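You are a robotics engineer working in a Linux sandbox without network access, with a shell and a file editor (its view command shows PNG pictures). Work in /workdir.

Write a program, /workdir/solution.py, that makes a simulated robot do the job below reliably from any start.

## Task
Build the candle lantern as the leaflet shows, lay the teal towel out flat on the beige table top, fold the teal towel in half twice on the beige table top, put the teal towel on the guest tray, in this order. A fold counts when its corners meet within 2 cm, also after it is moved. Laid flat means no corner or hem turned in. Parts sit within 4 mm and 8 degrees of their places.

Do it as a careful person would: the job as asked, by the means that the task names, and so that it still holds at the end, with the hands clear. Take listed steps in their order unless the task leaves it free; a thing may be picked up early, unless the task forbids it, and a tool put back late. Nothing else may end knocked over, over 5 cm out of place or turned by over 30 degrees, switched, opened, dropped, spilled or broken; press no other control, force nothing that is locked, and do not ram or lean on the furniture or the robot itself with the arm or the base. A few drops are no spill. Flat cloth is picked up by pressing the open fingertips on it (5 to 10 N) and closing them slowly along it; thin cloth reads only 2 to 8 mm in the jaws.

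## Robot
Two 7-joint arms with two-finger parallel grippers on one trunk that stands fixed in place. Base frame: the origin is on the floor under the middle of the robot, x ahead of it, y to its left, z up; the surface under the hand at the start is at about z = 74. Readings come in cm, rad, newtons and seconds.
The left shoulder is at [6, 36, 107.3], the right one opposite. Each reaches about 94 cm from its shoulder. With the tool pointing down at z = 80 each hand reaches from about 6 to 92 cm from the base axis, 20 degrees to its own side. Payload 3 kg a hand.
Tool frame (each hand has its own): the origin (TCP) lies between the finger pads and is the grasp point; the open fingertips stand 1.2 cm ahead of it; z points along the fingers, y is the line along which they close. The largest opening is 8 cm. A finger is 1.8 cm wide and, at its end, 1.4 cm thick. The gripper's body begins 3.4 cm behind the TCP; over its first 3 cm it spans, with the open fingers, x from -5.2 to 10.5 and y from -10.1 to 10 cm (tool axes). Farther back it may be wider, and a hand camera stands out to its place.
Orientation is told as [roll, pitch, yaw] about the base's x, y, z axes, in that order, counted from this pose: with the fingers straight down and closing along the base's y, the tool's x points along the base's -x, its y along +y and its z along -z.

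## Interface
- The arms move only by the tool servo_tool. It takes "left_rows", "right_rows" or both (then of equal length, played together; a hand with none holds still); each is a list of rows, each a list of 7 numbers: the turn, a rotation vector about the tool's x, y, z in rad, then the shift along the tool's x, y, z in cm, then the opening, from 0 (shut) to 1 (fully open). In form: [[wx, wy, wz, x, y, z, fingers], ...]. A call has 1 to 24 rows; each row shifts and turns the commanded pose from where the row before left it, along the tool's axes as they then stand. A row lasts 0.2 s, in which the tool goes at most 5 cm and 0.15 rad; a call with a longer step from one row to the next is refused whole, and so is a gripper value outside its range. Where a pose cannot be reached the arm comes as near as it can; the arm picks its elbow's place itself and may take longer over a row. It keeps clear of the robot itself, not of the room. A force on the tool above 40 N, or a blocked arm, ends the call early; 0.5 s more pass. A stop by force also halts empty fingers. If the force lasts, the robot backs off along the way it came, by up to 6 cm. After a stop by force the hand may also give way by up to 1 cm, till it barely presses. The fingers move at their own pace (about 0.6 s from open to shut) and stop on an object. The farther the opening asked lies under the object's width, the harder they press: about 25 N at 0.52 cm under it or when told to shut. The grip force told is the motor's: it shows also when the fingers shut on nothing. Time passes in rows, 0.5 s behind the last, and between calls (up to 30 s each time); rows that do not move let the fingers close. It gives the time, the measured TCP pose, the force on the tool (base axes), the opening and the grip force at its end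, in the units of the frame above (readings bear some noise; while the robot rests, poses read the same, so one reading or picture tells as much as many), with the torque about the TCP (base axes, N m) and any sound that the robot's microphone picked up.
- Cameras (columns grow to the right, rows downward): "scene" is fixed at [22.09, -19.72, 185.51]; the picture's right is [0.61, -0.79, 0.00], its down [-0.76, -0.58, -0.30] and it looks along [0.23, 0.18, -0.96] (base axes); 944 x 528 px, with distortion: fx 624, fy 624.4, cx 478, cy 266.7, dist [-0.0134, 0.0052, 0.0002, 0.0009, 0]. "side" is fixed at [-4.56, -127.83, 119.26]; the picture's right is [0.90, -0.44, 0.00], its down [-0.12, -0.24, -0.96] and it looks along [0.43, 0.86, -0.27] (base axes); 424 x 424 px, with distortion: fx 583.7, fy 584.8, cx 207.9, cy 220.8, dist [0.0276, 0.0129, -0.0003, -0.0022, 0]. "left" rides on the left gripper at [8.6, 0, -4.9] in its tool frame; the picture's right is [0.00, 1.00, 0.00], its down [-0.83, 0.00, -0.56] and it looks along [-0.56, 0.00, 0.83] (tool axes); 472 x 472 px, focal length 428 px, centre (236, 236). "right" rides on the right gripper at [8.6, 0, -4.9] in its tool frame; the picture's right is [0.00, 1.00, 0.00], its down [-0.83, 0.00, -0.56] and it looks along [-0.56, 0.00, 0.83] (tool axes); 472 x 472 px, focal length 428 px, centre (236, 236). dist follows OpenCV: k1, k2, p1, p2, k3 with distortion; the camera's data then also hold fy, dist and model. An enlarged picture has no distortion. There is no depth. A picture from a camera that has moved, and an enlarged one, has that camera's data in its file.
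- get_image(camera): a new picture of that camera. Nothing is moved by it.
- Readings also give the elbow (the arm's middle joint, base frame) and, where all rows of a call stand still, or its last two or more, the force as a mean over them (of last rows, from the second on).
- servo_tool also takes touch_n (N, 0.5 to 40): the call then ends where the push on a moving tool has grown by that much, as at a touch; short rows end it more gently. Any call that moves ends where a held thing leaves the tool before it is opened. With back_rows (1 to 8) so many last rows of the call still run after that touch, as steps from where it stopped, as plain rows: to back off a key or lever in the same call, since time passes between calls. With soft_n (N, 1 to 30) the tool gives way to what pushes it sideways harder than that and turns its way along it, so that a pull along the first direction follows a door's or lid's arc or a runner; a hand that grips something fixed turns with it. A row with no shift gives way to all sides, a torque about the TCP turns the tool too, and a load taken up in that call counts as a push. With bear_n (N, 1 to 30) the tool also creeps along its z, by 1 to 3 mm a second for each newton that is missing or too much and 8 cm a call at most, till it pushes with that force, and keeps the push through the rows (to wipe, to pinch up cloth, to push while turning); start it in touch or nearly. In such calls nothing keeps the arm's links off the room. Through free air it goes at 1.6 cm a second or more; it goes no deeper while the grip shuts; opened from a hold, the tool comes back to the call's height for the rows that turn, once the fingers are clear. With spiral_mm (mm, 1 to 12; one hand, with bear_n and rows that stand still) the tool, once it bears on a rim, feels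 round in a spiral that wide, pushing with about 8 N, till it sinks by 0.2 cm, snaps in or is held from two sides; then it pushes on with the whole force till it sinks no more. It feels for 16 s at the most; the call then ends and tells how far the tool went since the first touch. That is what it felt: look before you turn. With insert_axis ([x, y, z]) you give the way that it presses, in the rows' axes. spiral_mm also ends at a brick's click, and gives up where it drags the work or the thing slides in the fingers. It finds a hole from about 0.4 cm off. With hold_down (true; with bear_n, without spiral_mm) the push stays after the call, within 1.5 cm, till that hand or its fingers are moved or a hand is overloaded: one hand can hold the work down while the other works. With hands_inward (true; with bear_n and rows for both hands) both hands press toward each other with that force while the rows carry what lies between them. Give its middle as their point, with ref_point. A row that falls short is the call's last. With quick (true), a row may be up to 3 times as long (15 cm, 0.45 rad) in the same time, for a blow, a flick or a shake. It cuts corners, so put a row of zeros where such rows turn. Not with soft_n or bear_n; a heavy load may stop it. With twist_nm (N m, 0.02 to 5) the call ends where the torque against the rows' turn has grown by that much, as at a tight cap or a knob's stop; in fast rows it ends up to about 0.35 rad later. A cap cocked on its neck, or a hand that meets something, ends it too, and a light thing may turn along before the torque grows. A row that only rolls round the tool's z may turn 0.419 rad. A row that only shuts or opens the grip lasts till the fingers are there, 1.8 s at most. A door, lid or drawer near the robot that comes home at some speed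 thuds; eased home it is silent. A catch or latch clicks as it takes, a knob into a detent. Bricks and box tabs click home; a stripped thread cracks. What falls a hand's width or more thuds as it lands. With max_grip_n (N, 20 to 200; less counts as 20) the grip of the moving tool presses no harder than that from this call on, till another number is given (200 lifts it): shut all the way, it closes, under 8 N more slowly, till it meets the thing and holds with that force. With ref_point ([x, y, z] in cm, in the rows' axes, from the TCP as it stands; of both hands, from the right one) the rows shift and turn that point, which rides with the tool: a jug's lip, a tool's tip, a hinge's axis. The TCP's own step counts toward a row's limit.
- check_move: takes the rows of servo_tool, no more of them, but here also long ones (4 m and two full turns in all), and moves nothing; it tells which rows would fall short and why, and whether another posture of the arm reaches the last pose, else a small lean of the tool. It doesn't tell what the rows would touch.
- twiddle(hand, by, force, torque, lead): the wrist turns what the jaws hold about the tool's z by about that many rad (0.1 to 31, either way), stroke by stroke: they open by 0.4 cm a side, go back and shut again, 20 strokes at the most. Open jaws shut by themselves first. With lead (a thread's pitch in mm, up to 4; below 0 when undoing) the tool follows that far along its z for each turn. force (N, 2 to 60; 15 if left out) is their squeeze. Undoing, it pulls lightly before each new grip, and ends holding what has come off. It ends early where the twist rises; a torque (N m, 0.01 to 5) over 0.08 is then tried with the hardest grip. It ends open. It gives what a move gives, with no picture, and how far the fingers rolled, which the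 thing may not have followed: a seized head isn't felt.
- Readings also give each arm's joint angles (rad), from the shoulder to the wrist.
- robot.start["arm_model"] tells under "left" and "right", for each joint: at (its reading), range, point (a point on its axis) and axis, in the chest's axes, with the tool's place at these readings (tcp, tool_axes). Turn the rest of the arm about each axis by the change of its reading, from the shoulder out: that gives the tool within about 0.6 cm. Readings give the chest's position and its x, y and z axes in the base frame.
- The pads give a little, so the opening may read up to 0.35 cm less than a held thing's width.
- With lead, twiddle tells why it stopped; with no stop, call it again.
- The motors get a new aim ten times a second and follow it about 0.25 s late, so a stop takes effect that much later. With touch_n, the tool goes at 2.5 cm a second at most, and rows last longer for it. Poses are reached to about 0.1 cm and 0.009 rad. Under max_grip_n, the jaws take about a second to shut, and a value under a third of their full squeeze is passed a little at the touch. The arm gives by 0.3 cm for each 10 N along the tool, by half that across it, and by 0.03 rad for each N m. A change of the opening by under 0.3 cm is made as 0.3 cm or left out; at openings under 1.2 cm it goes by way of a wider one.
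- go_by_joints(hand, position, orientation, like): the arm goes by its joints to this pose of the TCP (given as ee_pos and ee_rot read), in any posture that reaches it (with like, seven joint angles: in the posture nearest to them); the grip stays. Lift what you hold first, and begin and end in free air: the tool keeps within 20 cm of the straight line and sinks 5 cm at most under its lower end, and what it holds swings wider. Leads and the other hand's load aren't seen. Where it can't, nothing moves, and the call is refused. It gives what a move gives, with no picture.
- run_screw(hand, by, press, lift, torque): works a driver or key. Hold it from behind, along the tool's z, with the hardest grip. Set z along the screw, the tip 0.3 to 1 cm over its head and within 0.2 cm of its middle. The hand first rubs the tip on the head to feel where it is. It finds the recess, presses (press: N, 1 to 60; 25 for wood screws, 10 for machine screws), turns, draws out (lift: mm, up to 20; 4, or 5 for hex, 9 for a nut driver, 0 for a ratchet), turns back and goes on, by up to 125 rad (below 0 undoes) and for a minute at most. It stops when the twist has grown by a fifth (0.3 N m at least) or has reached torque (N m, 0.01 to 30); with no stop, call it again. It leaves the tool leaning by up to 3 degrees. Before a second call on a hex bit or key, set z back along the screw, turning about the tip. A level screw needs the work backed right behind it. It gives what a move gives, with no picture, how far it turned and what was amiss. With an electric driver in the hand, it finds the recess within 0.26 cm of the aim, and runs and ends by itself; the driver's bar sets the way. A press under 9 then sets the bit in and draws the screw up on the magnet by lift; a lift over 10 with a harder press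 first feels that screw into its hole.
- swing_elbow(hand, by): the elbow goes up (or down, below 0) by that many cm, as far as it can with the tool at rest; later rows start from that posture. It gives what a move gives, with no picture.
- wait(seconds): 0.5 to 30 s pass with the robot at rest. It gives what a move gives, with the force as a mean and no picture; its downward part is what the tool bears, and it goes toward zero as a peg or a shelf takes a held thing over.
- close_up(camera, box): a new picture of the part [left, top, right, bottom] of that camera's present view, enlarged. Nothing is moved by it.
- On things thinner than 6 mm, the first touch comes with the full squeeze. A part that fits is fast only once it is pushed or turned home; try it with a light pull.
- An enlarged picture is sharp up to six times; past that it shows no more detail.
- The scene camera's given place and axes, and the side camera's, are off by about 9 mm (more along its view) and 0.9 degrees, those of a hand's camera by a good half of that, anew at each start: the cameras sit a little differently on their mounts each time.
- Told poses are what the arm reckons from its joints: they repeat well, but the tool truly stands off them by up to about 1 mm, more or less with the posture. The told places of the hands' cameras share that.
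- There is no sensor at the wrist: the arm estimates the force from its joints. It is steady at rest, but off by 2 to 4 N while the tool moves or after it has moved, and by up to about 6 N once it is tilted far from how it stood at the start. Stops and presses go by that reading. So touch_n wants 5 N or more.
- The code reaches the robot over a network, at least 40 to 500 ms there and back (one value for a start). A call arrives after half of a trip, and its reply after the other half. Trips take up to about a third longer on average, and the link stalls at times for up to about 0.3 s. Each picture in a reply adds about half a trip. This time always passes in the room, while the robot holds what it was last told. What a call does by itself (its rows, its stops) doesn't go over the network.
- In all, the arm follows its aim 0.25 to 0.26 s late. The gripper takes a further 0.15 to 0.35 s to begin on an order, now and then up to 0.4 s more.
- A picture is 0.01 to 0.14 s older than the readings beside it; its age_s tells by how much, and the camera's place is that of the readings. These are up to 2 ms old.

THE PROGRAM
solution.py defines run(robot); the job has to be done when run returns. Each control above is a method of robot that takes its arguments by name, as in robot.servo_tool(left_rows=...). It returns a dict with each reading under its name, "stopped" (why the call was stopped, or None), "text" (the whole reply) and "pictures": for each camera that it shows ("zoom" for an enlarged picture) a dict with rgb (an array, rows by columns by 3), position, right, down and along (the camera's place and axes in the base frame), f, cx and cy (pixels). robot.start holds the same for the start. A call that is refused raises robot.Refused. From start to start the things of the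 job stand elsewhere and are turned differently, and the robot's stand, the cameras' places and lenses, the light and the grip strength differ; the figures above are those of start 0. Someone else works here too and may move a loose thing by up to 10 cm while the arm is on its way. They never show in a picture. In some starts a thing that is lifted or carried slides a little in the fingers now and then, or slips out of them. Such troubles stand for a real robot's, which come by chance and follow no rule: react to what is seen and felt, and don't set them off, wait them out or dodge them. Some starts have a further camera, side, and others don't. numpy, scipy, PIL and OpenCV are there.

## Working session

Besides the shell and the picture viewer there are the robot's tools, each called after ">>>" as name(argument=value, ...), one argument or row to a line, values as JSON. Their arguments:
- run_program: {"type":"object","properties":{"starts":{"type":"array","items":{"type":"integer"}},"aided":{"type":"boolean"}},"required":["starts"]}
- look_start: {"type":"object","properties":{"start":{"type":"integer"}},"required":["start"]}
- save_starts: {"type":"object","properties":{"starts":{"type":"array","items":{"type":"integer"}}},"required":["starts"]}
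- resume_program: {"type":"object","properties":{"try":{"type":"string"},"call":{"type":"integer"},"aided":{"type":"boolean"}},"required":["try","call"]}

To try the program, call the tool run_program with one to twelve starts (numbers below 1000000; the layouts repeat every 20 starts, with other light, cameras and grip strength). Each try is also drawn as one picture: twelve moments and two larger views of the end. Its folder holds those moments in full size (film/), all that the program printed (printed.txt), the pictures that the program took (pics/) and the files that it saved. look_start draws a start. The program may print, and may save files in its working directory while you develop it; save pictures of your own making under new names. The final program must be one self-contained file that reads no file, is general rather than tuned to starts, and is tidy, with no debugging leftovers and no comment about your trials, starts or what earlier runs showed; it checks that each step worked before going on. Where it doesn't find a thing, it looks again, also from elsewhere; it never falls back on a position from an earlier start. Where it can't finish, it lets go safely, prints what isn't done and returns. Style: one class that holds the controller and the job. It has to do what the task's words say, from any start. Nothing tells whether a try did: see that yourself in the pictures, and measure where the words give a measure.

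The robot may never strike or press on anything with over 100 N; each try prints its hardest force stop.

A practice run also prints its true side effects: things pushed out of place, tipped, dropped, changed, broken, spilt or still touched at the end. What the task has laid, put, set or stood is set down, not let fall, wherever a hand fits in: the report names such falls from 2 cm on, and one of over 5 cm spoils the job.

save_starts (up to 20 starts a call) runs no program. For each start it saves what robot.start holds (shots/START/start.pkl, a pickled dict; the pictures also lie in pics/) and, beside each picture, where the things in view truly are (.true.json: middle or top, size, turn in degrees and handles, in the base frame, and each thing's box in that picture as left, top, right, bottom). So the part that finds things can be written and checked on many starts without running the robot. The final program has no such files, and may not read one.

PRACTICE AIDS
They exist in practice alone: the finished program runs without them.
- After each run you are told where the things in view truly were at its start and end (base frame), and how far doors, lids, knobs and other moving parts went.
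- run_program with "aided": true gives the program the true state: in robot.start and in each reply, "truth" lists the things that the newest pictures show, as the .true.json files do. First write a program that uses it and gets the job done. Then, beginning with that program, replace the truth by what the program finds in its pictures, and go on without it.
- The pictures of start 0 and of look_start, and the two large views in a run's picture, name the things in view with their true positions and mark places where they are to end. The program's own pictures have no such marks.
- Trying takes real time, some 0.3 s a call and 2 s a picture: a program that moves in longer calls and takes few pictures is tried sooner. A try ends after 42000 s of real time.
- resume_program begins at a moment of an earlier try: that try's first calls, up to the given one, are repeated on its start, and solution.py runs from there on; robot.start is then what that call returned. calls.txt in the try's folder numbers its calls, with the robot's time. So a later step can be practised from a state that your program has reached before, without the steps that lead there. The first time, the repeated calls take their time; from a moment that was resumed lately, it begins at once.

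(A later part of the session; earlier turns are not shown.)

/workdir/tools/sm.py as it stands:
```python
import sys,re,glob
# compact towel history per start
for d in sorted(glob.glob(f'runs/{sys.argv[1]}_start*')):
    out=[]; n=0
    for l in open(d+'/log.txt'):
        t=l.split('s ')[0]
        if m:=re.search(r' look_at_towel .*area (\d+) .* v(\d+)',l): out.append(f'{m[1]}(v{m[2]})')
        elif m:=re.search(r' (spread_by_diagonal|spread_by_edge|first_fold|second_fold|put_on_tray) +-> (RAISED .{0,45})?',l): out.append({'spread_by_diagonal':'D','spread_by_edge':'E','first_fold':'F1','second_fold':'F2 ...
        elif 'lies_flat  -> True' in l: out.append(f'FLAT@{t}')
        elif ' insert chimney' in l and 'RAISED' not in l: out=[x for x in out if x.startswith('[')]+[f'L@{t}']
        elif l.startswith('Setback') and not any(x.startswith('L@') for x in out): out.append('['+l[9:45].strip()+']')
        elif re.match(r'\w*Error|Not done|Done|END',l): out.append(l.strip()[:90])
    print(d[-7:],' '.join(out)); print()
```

>>> run_program(
  starts=[141,142,143,144,145,147,148,151,153,154,156,159],
  aided=true,
)

```text
start 141: the program ran to its end; ended at 1174 s after 520 calls; force stops 1, the hardest at 40 N; side effects: gt towel is still touched; picture: runs/045_start141/film.png
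truly, at the start (base frame, cm): brass candle cup middle [36.4, 31.9, 75.1], turned 126.0 degrees; votive candle middle [48.8, 30.5, 76.7], turned -69.0 degrees; amber glass chimney middle [63.9, 37.5, 78.2], turned 77.0 degrees; teal towel middle [49.1, -7.9, 76.0], its own corners [[45.3, -1.7, 74.3], [59.5, 0.4, 74.8], [49.2, -21.9, 74.3], [38.0, -3.1, 75.2]], 29% lying open; beige table top top [63.4, -9.0, 74.0], turned -90.0 degrees; guest tray top [46.9, -43.5, 74.6], turned -90.0 degrees; leaflet middle [81.0, 9.8, 87.3], turned -75.0 degrees; guest tray middle [50.4, -43.5, 75.1], turned -90.0 degrees
truly, at the end (base frame, cm): brass candle cup middle [64.0, -43.4, 75.7], turned 126.0 degrees; votive candle middle [64.1, -43.3, 77.7], turned -68.0 degrees; amber glass chimney middle [64.0, -43.4, 79.2], turned 88.0 degrees; teal towel middle [52.3, -25.8, 80.6], its own corners [[46.4, -31.3, 77.0], [59.9, -15.9, 74.3], [57.7, -14.5, 74.9], [48.4, -27.3, 77.1]], 20% lying open; beige table top top [63.4, -9.0, 74.0], turned -90.0 degrees; guest tray top [47.0, -43.5, 74.6], turned -90.0 degrees; guest tray middle [50.5, -43.5, 75.1], turned -90.0 degrees; leaflet middle [81.0, 9.8, 87.3], turned -75.0 degrees

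start 142: the program ran to its end; ended at 1196 s after 535 calls; force stops 0; side effects: gt towel is still touched; picture: runs/045_start142/film.png
truly, at the start (base frame, cm): brass candle cup middle [40.5, 36.3, 75.1], turned -168.0 degrees; votive candle middle [52.4, 40.1, 76.7], turned -110.0 degrees; amber glass chimney middle [54.3, 27.2, 78.2], turned 126.0 degrees; teal towel middle [45.5, -5.3, 76.0], its own corners [[39.1, -2.5, 74.3], [48.8, 7.4, 74.8], [53.6, -18.0, 74.3], [35.5, -8.2, 76.0]], 29% lying open; beige table top top [58.4, -4.0, 74.0], turned -90.0 degrees; guest tray top [41.9, -38.5, 74.6], turned -90.0 degrees; leaflet middle [75.9, 7.2, 87.3], turned -103.0 degrees; guest tray middle [45.4, -38.5, 75.1], turned -90.0 degrees
truly, at the end (base frame, cm): brass candle cup middle [58.9, -38.5, 75.7], turned -167.0 degrees; votive candle middle [59.0, -38.5, 77.7], turned -63.0 degrees; amber glass chimney middle [58.9, -38.6, 79.2], turned 126.0 degrees; teal towel middle [52.2, -19.3, 90.2], its own corners [[53.5, -24.2, 115.1], [47.5, -24.3, 90.2], [47.1, -27.2, 75.4], [47.2, -25.5, 75.7]], 10% lying open; beige table top top [58.4, -4.0, 74.0], turned -90.0 degrees; guest tray top [41.9, -38.5, 74.6], turned -90.0 degrees; guest tray middle [45.4, -38.5, 75.1], turned -90.0 degrees

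start 143: the program ran to its end; ended at 1131 s after 500 calls; force stops 0; side effects: none; picture: runs/045_start143/film.png
truly, at the start (base frame, cm): brass candle cup middle [50.6, 40.7, 75.1], turned 177.0 degrees; votive candle middle [66.5, 25.8, 76.7], turned 173.0 degrees; amber glass chimney middle [48.2, 25.6, 78.2], turned -119.0 degrees; teal towel middle [63.6, -11.4, 76.0], its own corners [[57.9, -7.9, 74.3], [67.7, 1.0, 74.7], [70.7, -23.5, 74.3], [51.0, -14.4, 74.6]], 28% lying open; beige table top top [73.4, -9.0, 74.0], turned -90.0 degrees; guest tray top [56.9, -43.5, 74.6], turned -90.0 degrees; guest tray middle [60.4, -43.5, 75.1], turned -90.0 degrees; leaflet middle [85.2, 2.9, 87.3], turned -91.0 degrees
truly, at the end (base frame, cm): brass candle cup middle [74.0, -43.4, 75.7], turned 172.0 degrees; votive candle middle [74.1, -43.3, 77.7], turned 172.0 degrees; amber glass chimney middle [74.0, -43.3, 79.2], turned -120.0 degrees; teal towel middle [56.3, -43.0, 75.9], its own corners [[65.7, -34.4, 76.1], [64.4, -34.3, 75.4], [64.8, -34.5, 74.9], [66.0, -35.1, 76.7]], 26% lying open; beige table top top [73.4, -9.0, 74.0], turned -90.0 degrees; guest tray top [56.9, -43.5, 74.6], turned -90.0 degrees; guest tray middle [60.4, -43.5, 75.1], turned -90.0 degrees

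start 144: the program ran to its end; ended at 1198 s after 549 calls; force stops 1, the hardest at 48 N; side effects: none; picture: runs/045_start144/film.png
truly, at the start (base frame, cm): brass candle cup middle [37.8, 37.5, 75.1], turned -103.0 degrees; votive candle middle [43.5, 45.8, 76.7], turned -49.0 degrees; amber glass chimney middle [55.9, 36.1, 78.2], turned 3.0 degrees; teal towel middle [41.7, 2.3, 76.0], its own corners [[37.0, 6.9, 74.3], [49.7, 12.5, 74.7], [45.2, -13.3, 74.3], [30.0, 3.9, 74.8]], 29% lying open; beige table top top [58.4, 1.0, 74.0], turned -90.0 degrees; guest tray top [41.9, -33.5, 74.6], turned -90.0 degrees; guest tray middle [45.4, -33.5, 75.1], turned -90.0 degrees; leaflet middle [76.2, 13.8, 87.3], turned -96.0 degrees
truly, at the end (base frame, cm): brass candle cup middle [58.4, -34.5, 75.7], turned -133.0 degrees; votive candle middle [58.4, -34.5, 77.7], turned -122.0 degrees; amber glass chimney middle [58.4, -34.5, 79.2], turned 5.0 degrees; teal towel middle [38.0, 6.1, 74.3], its own corners [[24.9, 28.6, 74.6], [54.5, 27.4, 74.3], [49.1, -16.9, 74.3], [21.1, -14.7, 74.1]], 98% lying open; beige table top top [58.4, 1.0, 74.0], turned -90.0 degrees; guest tray top [41.4, -34.9, 74.6], turned -89.0 degrees; guest tray middle [44.9, -34.8, 75.1], turned -89.0 degrees

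start 145: the program ran to its end; ended at 1026 s after 480 calls; force stops 2, the hardest at 47 N; side effects: none; picture: runs/045_start145/film.png
truly, at the start (base frame, cm): brass candle cup middle [53.2, 52.3, 75.1], turned 73.0 degrees; votive candle middle [55.9, 35.4, 76.7], turned -8.0 degrees; amber glass chimney middle [45.7, 32.8, 78.2], turned -49.0 degrees; teal towel middle [61.1, -0.5, 75.9], its own corners [[54.0, 1.8, 74.3], [62.8, 13.3, 75.3], [72.0, -10.6, 74.3], [52.0, -15.5, 74.3]], 33% lying open; beige table top top [73.4, -4.0, 74.0], turned -90.0 degrees; guest tray top [56.9, -38.5, 74.6], turned -90.0 degrees; guest tray middle [60.4, -38.5, 75.1], turned -90.0 degrees
truly, at the end (base frame, cm): brass candle cup middle [73.9, -38.5, 75.7], turned -16.0 degrees; votive candle middle [73.9, -38.6, 77.7], turned -8.0 degrees; amber glass chimney middle [73.8, -38.6, 79.2], turned -49.0 degrees; teal towel middle [56.4, -38.4, 75.8], its own corners [[66.5, -30.5, 75.6], [65.7, -30.0, 76.4], [66.2, -31.5, 76.9], [66.0, -30.8, 75.0]], 27% lying open; beige table top top [73.4, -4.0, 74.0], turned -90.0 degrees; guest tray top [56.9, -38.5, 74.6], turned -90.0 degrees; guest tray middle [60.4, -38.5, 75.1], turned -90.0 degrees

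start 147: the program ran to its end; ended at 1171 s after 463 calls; force stops 0; side effects: gt towel is still touched; picture: runs/045_start147/film.png
truly, at the start (base frame, cm): brass candle cup middle [59.7, 17.0, 75.1], turned -93.0 degrees; votive candle middle [41.6, 44.1, 76.7], turned 171.0 degrees; amber glass chimney middle [46.7, 36.1, 78.2], turned 180.0 degrees; teal towel middle [53.8, -9.6, 75.9], its own corners [[49.5, -3.7, 74.3], [62.4, 0.8, 76.3], [55.7, -24.0, 74.3], [37.8, -14.4, 74.3]], 31% lying open; beige table top top [68.4, -4.0, 74.0], turned -90.0 degrees; guest tray top [51.9, -38.5, 74.6], turned -90.0 degrees; guest tray middle [55.4, -38.5, 75.1], turned -90.0 degrees
truly, at the end (base frame, cm): brass candle cup middle [69.0, -38.5, 75.7], turned -94.0 degrees; votive candle middle [69.1, -38.6, 77.7], turned -132.0 degrees; amber glass chimney middle [69.0, -38.4, 79.2], turned 179.0 degrees; teal towel middle [49.1, 1.6, 74.5], its own corners [[37.7, -20.0, 75.3], [63.0, -21.2, 74.3], [63.4, 23.6, 74.3], [37.6, 23.9, 75.4]], 91% lying open; beige table top top [68.4, -4.0, 74.0], turned -90.0 degrees; guest tray top [51.9, -38.5, 74.6], turned -90.0 degrees; guest tray middle [55.4, -38.5, 75.1], turned -90.0 degrees

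start 148: the program ran to its end; ended at 1259 s after 547 calls; force stops 0; side effects: none; picture: runs/045_start148/film.png
truly, at the start (base frame, cm): brass candle cup middle [31.5, 19.7, 75.1], turned 111.0 degrees; votive candle middle [56.5, 39.4, 76.7], turned -72.0 degrees; amber glass chimney middle [45.5, 51.8, 78.2], turned -46.0 degrees; teal towel middle [45.7, 2.8, 75.9], its own corners [[39.6, 6.0, 74.3], [48.4, 15.5, 74.8], [53.3, -9.6, 74.3], [33.1, -0.5, 75.0]], 29% lying open; beige table top top [58.4, 1.0, 74.0], turned -90.0 degrees; guest tray top [41.9, -33.5, 74.6], turned -90.0 degrees; guest tray middle [45.4, -33.5, 75.1], turned -90.0 degrees; leaflet middle [77.2, 6.5, 87.3], turned -101.0 degrees
truly, at the end (base frame, cm): brass candle cup middle [59.2, -33.5, 75.7], turned 107.0 degrees; votive candle middle [59.2, -33.5, 77.7], turned -71.0 degrees; amber glass chimney middle [59.3, -33.5, 79.2], turned -126.0 degrees; teal towel middle [42.3, 0.8, 74.7], its own corners [[56.9, 11.1, 76.1], [27.4, 11.5, 74.9], [27.5, 10.5, 74.3], [57.2, 10.7, 74.3]], 50% lying open; beige table top top [58.4, 1.0, 74.0], turned -90.0 degrees; guest tray top [42.2, -33.4, 74.6], turned -90.0 degrees; guest tray middle [45.7, -33.4, 75.1], turned -90.0 degrees; leaflet middle [77.2, 6.5, 87.3], turned -101.0 degrees

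start 151: the program ran to its end; ended at 1154 s after 486 calls; force stops 0; side effects: gt towel is still touched; picture: runs/045_start151/film.png
truly, at the start (base frame, cm): brass candle cup middle [45.1, 34.3, 75.1], turned 75.0 degrees; votive candle middle [57.8, 26.4, 76.7], turned -149.0 degrees; amber glass chimney middle [74.9, 35.8, 78.2], turned -176.0 degrees; teal towel middle [54.7, 2.2, 76.1], its own corners [[48.8, 5.8, 74.3], [58.1, 14.7, 74.6], [61.9, -9.6, 74.3], [43.1, 1.2, 74.8]], 28% lying open; beige table top top [68.4, 1.0, 74.0], turned -90.0 degrees; guest tray top [51.9, -33.5, 74.6], turned -90.0 degrees; guest tray middle [55.4, -33.5, 75.1], turned -90.0 degrees; leaflet middle [87.9, 5.2, 87.3], turned -85.0 degrees
truly, at the end (base frame, cm): brass candle cup middle [70.5, -33.9, 75.7], turned 76.0 degrees; votive candle middle [70.4, -33.9, 77.7], turned -149.0 degrees; amber glass chimney middle [70.4, -33.9, 79.2], turned -164.0 degrees; teal towel middle [53.3, -18.2, 79.2], its own corners [[60.0, -0.8, 74.3], [55.0, 2.1, 75.3], [53.7, -22.1, 82.4], [52.3, -25.7, 86.6]], 34% lying open; guest tray top [53.4, -34.2, 74.6], turned -89.0 degrees; guest tray middle [56.9, -34.2, 75.1], turned -89.0 degrees; leaflet middle [87.9, 5.2, 87.3], turned -85.0 degrees

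start 153: the program ran to its end; ended at 1180 s after 508 calls; force stops 0; side effects: gt towel is still touched; picture: runs/045_start153/film.png
truly, at the start (base frame, cm): brass candle cup middle [51.8, 30.7, 75.1], turned 145.0 degrees; votive candle middle [63.9, 39.0, 76.7], turned -90.0 degrees; amber glass chimney middle [66.3, 54.0, 78.2], turned -74.0 degrees; teal towel middle [73.6, -1.9, 76.1], its own corners [[69.1, 3.1, 74.3], [79.7, 10.4, 75.8], [79.8, -11.1, 74.3], [61.0, -4.3, 77.3]], 29% lying open; guest tray top [61.9, -33.5, 74.6], turned -90.0 degrees; guest tray middle [65.4, -33.5, 75.1], turned -90.0 degrees; leaflet middle [90.8, 5.3, 87.3], turned -89.0 degrees
truly, at the end (base frame, cm): brass candle cup middle [80.5, -33.8, 75.7], turned 146.0 degrees; votive candle middle [80.5, -33.7, 77.7], turned -80.0 degrees; amber glass chimney middle [80.5, -33.8, 79.2], turned -75.0 degrees; teal towel middle [59.5, 6.4, 74.5], its own corners [[48.2, 28.9, 76.9], [71.4, 28.6, 74.3], [74.0, -15.9, 74.3], [47.2, -14.3, 78.2]], 91% lying open; beige table top top [78.4, 1.0, 74.0], turned -90.0 degrees; guest tray top [63.5, -34.2, 74.6], turned -89.0 degrees; guest tray middle [67.1, -34.1, 75.1], turned -89.0 degrees

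start 154: the program ran to its end; ended at 1310 s after 559 calls; force stops 3, the hardest at 61 N; side effects: gt towel is still touched; picture: runs/045_start154/film.png
truly, at the start (base frame, cm): brass candle cup middle [54.2, 28.6, 75.1], turned -85.0 degrees; votive candle middle [71.6, 33.5, 76.7], turned 105.0 degrees; amber glass chimney middle [69.9, 23.5, 78.2], turned -22.0 degrees; teal towel middle [70.1, -18.7, 76.0], its own corners [[66.2, -13.2, 74.3], [80.2, -9.8, 75.0], [71.9, -34.5, 74.3], [56.8, -17.1, 77.0]], 30% lying open; beige table top top [78.4, -14.0, 74.0], turned -90.0 degrees; guest tray top [61.9, -48.5, 74.6], turned -90.0 degrees; leaflet middle [96.0, -10.1, 87.3], turned -90.0 degrees
truly, at the end (base frame, cm): brass candle cup middle [80.8, -49.4, 75.7], turned -83.0 degrees; votive candle middle [80.7, -49.4, 77.7], turned -7.0 degrees; amber glass chimney middle [80.7, -49.4, 79.2], turned -19.0 degrees; teal towel middle [64.1, -50.9, 75.8], its own corners [[73.9, -42.4, 76.0], [74.2, -45.5, 76.0], [74.2, -47.7, 79.6], [73.3, -42.7, 75.3]], 26% lying open; beige table top top [78.4, -14.0, 74.0], turned -90.0 degrees; guest tray top [63.8, -49.5, 74.6], turned -89.0 degrees; guest tray middle [67.4, -49.5, 75.1], turned -89.0 degrees

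start 156: the program ran to its end; ended at 1255 s after 570 calls; force stops 1, the hardest at 40 N; side effects: none; picture: runs/045_start156/film.png
truly, at the start (base frame, cm): brass candle cup middle [41.3, 46.2, 75.1], turned 93.0 degrees; votive candle middle [58.3, 35.6, 76.7], turned -162.0 degrees; amber glass chimney middle [39.0, 28.6, 78.2], turned -161.0 degrees; teal towel middle [64.4, -5.8, 76.1], its own corners [[58.0, -3.8, 74.3], [65.6, 7.1, 75.2], [75.4, -17.2, 74.3], [53.6, -10.0, 75.3]], 28% lying open; beige table top top [68.4, -4.0, 74.0], turned -90.0 degrees; guest tray top [51.9, -38.5, 74.6], turned -90.0 degrees; guest tray middle [55.4, -38.5, 75.1], turned -90.0 degrees; leaflet middle [87.6, 14.5, 87.3], turned -84.0 degrees
truly, at the end (base frame, cm): brass candle cup middle [70.4, -37.5, 75.7], turned 80.0 degrees; votive candle middle [70.4, -37.6, 77.7], turned -153.0 degrees; amber glass chimney middle [70.3, -37.5, 79.2], turned -161.0 degrees; teal towel middle [52.2, -36.3, 75.9], its own corners [[61.9, -28.7, 74.9], [62.0, -28.3, 77.0], [61.5, -27.2, 76.2], [62.5, -28.9, 75.6]], 26% lying open; beige table top top [68.4, -4.0, 74.0], turned -90.0 degrees; guest tray top [53.2, -37.2, 74.6], turned -91.0 degrees; guest tray middle [56.8, -37.2, 75.1], turned -91.0 degrees

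start 159: the program ran to its end; ended at 1132 s after 496 calls; force stops 1, the hardest at 40 N; side effects: gt towel is still touched; picture: runs/045_start159/film.png
truly, at the start (base frame, cm): brass candle cup middle [56.5, 21.8, 75.1], turned -158.0 degrees; votive candle middle [41.8, 36.8, 76.7], turned 57.0 degrees; amber glass chimney middle [40.5, 22.6, 78.2], turned -159.0 degrees; teal towel middle [54.9, -3.2, 76.2], its own corners [[48.2, -1.8, 74.3], [55.8, 9.7, 75.1], [65.3, -12.2, 74.3], [44.5, -7.7, 75.3]], 27% lying open; beige table top top [63.4, -9.0, 74.0], turned -90.0 degrees; guest tray top [46.9, -43.5, 74.6], turned -90.0 degrees; guest tray middle [50.4, -43.5, 75.1], turned -90.0 degrees; leaflet middle [77.7, -0.1, 87.3], turned -102.0 degrees
truly, at the end (base frame, cm): brass candle cup middle [63.9, -43.5, 75.7], turned 166.0 degrees; votive candle middle [63.9, -43.5, 77.7], turned 11.0 degrees; amber glass chimney middle [63.8, -43.6, 79.2], turned -159.0 degrees; teal towel middle [45.3, 10.7, 75.0], its own corners [[55.7, 20.1, 76.2], [33.1, 19.1, 74.2], [31.2, 21.6, 75.1], [55.8, 20.3, 77.5]], 43% lying open; beige table top top [63.4, -9.0, 74.0], turned -90.0 degrees; guest tray top [46.9, -43.5, 74.6], turned -90.0 degrees; leaflet middle [77.7, -0.1, 87.3], turned -102.0 degrees
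```

```bash
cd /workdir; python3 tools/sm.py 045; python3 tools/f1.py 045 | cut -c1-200
```

```text
tart141 L@217 359(v40) D 701(v48) E 1293(v49) FLAT@412 675(v50) F1!the first fold is askew! 670(v51) D 749(v58) E 1248(v59) E 1283(v60) FLAT@704 661(v61) F1 351(v62) F2 352(v68) 359(v69) TRAY!the towel's corners lie 3.0 cm apart! 368(v77) D TimeoutError: real cap END 1173.5 real 6503

tart142 L@223 375(v43) D 720(v47) D 630(v51) E 1318(v52) FLAT@433 661(v53) F1 354(v54) F2 353(v59) 338(v60) 344(v64) TRAY 338(v66) D 441(v77) E!stopped in row 7 (right hand): the held thing! 304(v78) D!the towel's hanging end was not found! 331(v84) D!stopped in row 5 (right hand): the held thing! 365(v86) D!the towel's hanging end was not found! 401(v92) D TimeoutError: real cap END 1196.1 real 6509

tart143 [stopped in row 4 (left hand): the he] L@241 365(v46) D 736(v51) E 1306(v52) FLAT@382 667(v53) F1 357(v54) F2!the towel's corners lie 3.8 cm apart! 356(v57) D 612(v70) D 745(v76) E 1308(v77) FLAT@892 677(v78) F1 361(v79) F2 362(v86) 347(v87) 358(v91) TRAY END 1130.9 real 6174

tart144 [stopped in row 9 (right hand): the h] [the candle is no longer where it was] L@292 375(v51) D 762(v55) E 1309(v56) FLAT@414 664(v57) F1 347(v58) F2!the towel's corners lie 5.2 cm apart! 331(v61) D 602(v68) E 1312(v69) E 1291(v70) FLAT@742 670(v71) F1 357(v72) F2 355(v77) 343(v78) 348(v82) TRAY 334(v84) D 758(v96) E TimeoutError: real cap END 1198.0 real 6500

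tart145 L@234 436(v44) D 791(v49) E 1268(v50) E 1284(v51) FLAT@393 671(v52) F1 359(v53) F2 355(v58) 359(v59) 363(v63) TRAY 357(v65) D 724(v73) E 1253(v74) E 1271(v75) FLAT@832 667(v76) F1 353(v77) F2 350(v82) 354(v83) 360(v87) TRAY END 1025.6 real 4916

tart147 L@267 407(v43) D 678(v53) E 1293(v54) FLAT@524 671(v55) F1 357(v56) F2 355(v60) 335(v61) 350(v66) TRAY 342(v68) D 754(v77) E 620(v79) D 756(v86) E TimeoutError: real cap END 1170.6 real 6513

tart148 [stopped in row 7 (right hand): the h] [stopped in row 5 (right hand): the h] [stopped in row 9 (left hand): the he] [the chimney is no longer where it wa] [stopped in row 11 (left hand): the h] L@388 366(v61) D 710(v70) E 1309(v71) FLAT@613 668(v72) F1 356(v73) F2 349(v80) 352(v81) 358(v86) TRAY 345(v88) D 761(v101) E 1247(v102) E 1275(v103) FLAT@1224 F1 TimeoutError: real cap END 1258.9 real 6532

tart151 L@239 362(v41) D 761(v50) E 1293(v51) FLAT@447 671(v52) F1 354(v53) F2 351(v60) 346(v61) 354(v67) TRAY 343(v69) D 679(v76) D 540(v83) D TimeoutError: real cap END 1153.4 real 6536

tart153 [the cup is no longer where it was] [the chimney has slid in the fingers] L@295 404(v56) D 639(v63) D 771(v69) E 1236(v70) E 1284(v71) FLAT@649 653(v72) F1 357(v73) F2 353(v77) 343(v78) 353(v82) TRAY 348(v84) D 751(v102) E TimeoutError: real cap END 1179.6 real 6510

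tart154 [the candle is no longer where it was] [stopped in row 6 (right hand): the h] L@332 388(v56) D 754(v65) E 1246(v66) E 1296(v67) FLAT@587 676(v68) F1 356(v69) F2 354(v75) 363(v76) 362(v79) TRAY 350(v82) D 701(v90) E 1249(v91) E 1303(v92) FLAT@1067 664(v93) F1 351(v94) F2 349(v99) 356(v100) TRAY TimeoutError: real cap END 1309.7 real 6513

tart156 [the candle is no longer where it was] L@278 371(v52) D 727(v56) E 1266(v57) E 1159(v58) D 774(v64) E 1265(v65) E 1276(v66) FLAT@629 668(v67) F1 361(v68) F2 359(v73) 356(v74) 361(v78) TRAY 352(v80) D!stopped in row 9 (right hand): the force on t! 354(v83) D!the towel's hanging end was not found! 301(v89) D 815(v93) E 1299(v94) FLAT@1084 657(v95) F1 363(v96) F2 358(v100) 357(v101) 364(v105) TRAY END 1254.7 real 6009

tart159 L@223 339(v43) D 874(v51) E 1282(v52) FLAT@411 666(v53) F1 F2!stopped in row 1 (left hand): the arm was blo! 463(v54) D 671(v61) E 1240(v62) E 1283(v63) FLAT@713 670(v64) F1 F2!stopped in row 2 (left hand): the arm was blo! 424(v65) D!stopped in row 14 (right hand): the held thin! 282(v67) D 708(v76) E 1048(v77) E 1292(v78) FLAT@1078 658(v79) F1 F2!stopped in row 1 (left hand): the arm was blo! RuntimeError: stopped in row 1 (left hand): the arm was blocked; the commanded pose is now TimeoutError: real cap END 1132.2 real 6525

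045 41 v50 ps0.01 n0.49 f0.27 | n[1.8 0.9] f[ 1.8 -1.0] | off R0.0 L0.1 in R3.4 L2.0 g['0.62', '0.45'] dx2.6 | botN[-3.5 20.0] topN[-1.7 20.9] botF[ 3.0 19.9] topF[ 4.8 18.9] 
045 41 v61 ps-0.02 n0.50 f0.28 | n[1.4 0.9] f[ 1.4 -1.6] | off R-0.1 L0.1 in R3.7 L2.1 g['0.45', '0.42'] dx2.5 | botN[-3.3 19.5] topN[-1.9 20.4] botF[ 3.3 19.9] topF[ 4.7 18.3] 
045 42 v53 ps-0.02 n0.33 f0.35 | n[0.0 0.9] f[0.1 0.6] | off R0.1 L-0.1 in R3.3 L2.8 g['0.44', '0.46'] dx2.3 | botN[-3.3 19.6] topN[-3.3 20.5] botF[ 3.3 19.9] topF[ 3.4 20.5] 
045 43 v53 ps0.01 n0.33 f0.23 | n[0.1 0.8] f[0.1 0.9] | off R0.0 L0.1 in R3.4 L2.7 g['0.56', '0.41'] dx-1.8 | botN[-3.2 19.8] topN[-3.1 20.6] botF[ 3.4 19.9] topF[ 3.5 20.8] 
045 43 v78 ps-0.07 n0.40 f0.38 | n[-0.6 -0.3] f[-0.7  0.6] | off R0.3 L0.1 in R3.2 L2.8 g['0.42', '0.42'] dx-1.3 | botN[-2.5 20.3] topN[-3.1 20.0] botF[ 4.0 19.7] topF[ 3.3 20.3] 
045 44 v57 ps-0.03 n0.29 f0.39 | n[0.3 1.0] f[1.9 2.5] | off R-0.2 L-0.1 in R3.4 L2.7 g['0.55', '0.53'] dx2.2 | botN[-3.6 19.6] topN[-3.3 20.6] botF[ 1.2 18.3] topF[ 3.1 20.8] 
045 44 v71 ps-0.07 n0.39 f0.29 | n[0.1 0.5] f[0.1 0.6] | off R-0.0 L-0.1 in R3.4 L2.7 g['0.55', '0.43'] dx2.2 | botN[-3.5 19.8] topN[-3.4 20.3] botF[ 3.2 20.3] topF[ 3.3 20.9] 
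045 45 v52 ps-0.04 n0.32 f0.36 | n[0.1 1.0] f[0.0 0.8] | off R-0.2 L-0.0 in R3.4 L2.4 g['0.42', '0.43'] dx1.8 | botN[-3.4 19.2] topN[-3.3 20.2] botF[ 3.4 19.8] topF[ 3.4 20.6] 
045 45 v76 ps-0.04 n0.32 f0.39 | n[0.0 0.6] f[-0.2  0.4] | off R-0.3 L0.0 in R3.2 L2.3 g['0.44', '0.43'] dx1.8 | botN[-3.0 19.2] topN[-3.0 19.8] botF[ 3.8 19.9] topF[ 3.6 20.3] 
045 47 v55 ps-0.06 n0.40 f0.24 | n[-0.4  0.1] f[-0.7  0.2] | off R0.0 L0.2 in R2.9 L3.0 g['0.44', '0.44'] dx2.8 | botN[-2.7 19.8] topN[-3.1 19.9] botF[ 4.2 19.9] topF[ 3.5 20.1] 
045 48 v72 ps-0.03 n0.31 f0.23 | n[0.1 1.0] f[0.0 2.1] | off R0.0 L-0.1 in R3.5 L2.6 g['0.42', '0.42'] dx1.5 | botN[-3.3 19.3] topN[-3.2 20.3] botF[ 3.4 18.7] topF[ 3.4 20.8] 
045 48 v103 ps-0.02 n0.34 f0.30 | n[-0.1  1.0] f[-0.3  0.4] | off R0.2 L0.2 in R3.4 L2.1 g['0.42', '0.43'] dx0.8 | botN[-3.0 19.4] topN[-3.1 20.4] botF[ 3.6 19.8] topF[ 3.3 20.2] 
045 51 v52 ps-0.02 n0.29 f0.36 | n[0.3 1.1] f[0.4 1.0] | off R-0.2 L-0.2 in R3.2 L2.6 g['0.44', '0.57'] dx2.4 | botN[-2.8 19.8] topN[-2.5 20.9] botF[ 3.7 19.2] topF[ 4.1 20.2] 
045 53 v72 ps0.01 n0.44 f0.22 | n[-0.4  0.7] f[-0.5  0.5] | off R-0.1 L0.2 in R3.2 L2.5 g['0.42', '0.42'] dx-0.5 | botN[-2.4 19.7] topN[-2.8 20.4] botF[ 4.3 19.8] topF[ 3.8 20.3] 
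045 54 v68 ps-0.02 n0.50 f0.33 | n[0.1 0.3] f[-0.2  0.4] | off R-0.2 L-0.3 in R3.4 L2.6 g['0.52', '0.52'] dx-1.9 | botN[-2.8 20.4] topN[-2.7 20.7] botF[ 4.0 19.9] topF[ 3.8 20.3] 
045 54 v93 ps-0.04 n0.38 f0.38 | n[-0.3  1.1] f[-0.1  0.8] | off R-0.6 L-0.4 in R3.2 L2.7 g['0.55', '0.41'] dx-1.8 | botN[-3.0 19.3] topN[-3.3 20.4] botF[ 3.6 20.1] topF[ 3.5 20.9] 
045 56 v67 ps-0.05 n0.35 f0.35 | n[0.0 0.7] f[0.2 0.1] | off R-0.4 L0.0 in R3.1 L2.4 g['0.45', '0.45'] dx1.6 | botN[-2.9 19.4] topN[-2.9 20.1] botF[ 3.5 20.1] topF[ 3.7 20.2] 
045 56 v95 ps-0.00 n0.46 f0.40 | n[0.4 0.6] f[-0.3  0.5] | off R-0.3 L0.1 in R3.1 L2.9 g['0.42', '0.41'] dx2.6 | botN[-3.0 19.7] topN[-2.6 20.3] botF[ 3.6 19.3] topF[ 3.3 19.8] 
045 59 v53 ps-0.05 n0.40 f0.39 | n[-0.3  0.6] f[-0.7  0.4] | off R0.4 L0.2 in R3.5 L2.2 g['0.44', '0.44'] dx1.1 | botN[-2.9 19.9] topN[-3.2 20.5] botF[ 3.5 19.7] topF[ 2.8 20.1] 
045 59 v64 ps-0.07 n0.33 f0.36 | n[0.2 0.5] f[-0.2  0.4] | off R0.1 L-0.1 in R3.7 L2.1 g['0.48', '0.51'] dx1.0 | botN[-3.3 20.0] topN[-3.1 20.5] botF[ 3.3 20.0] topF[ 3.1 20.4] 
045 59 v79 ps-0.00 n0.33 f0.27 | n[-1.9  2.6] f[-0.3  0.3] | off R-0.2 L0.0 in R3.4 L2.2 g['0.44', '0.44'] dx1.2 | botN[-1.4 17.8] topN[-3.3 20.4] botF[ 3.5 19.8] topF[ 3.2 20.1] 
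```

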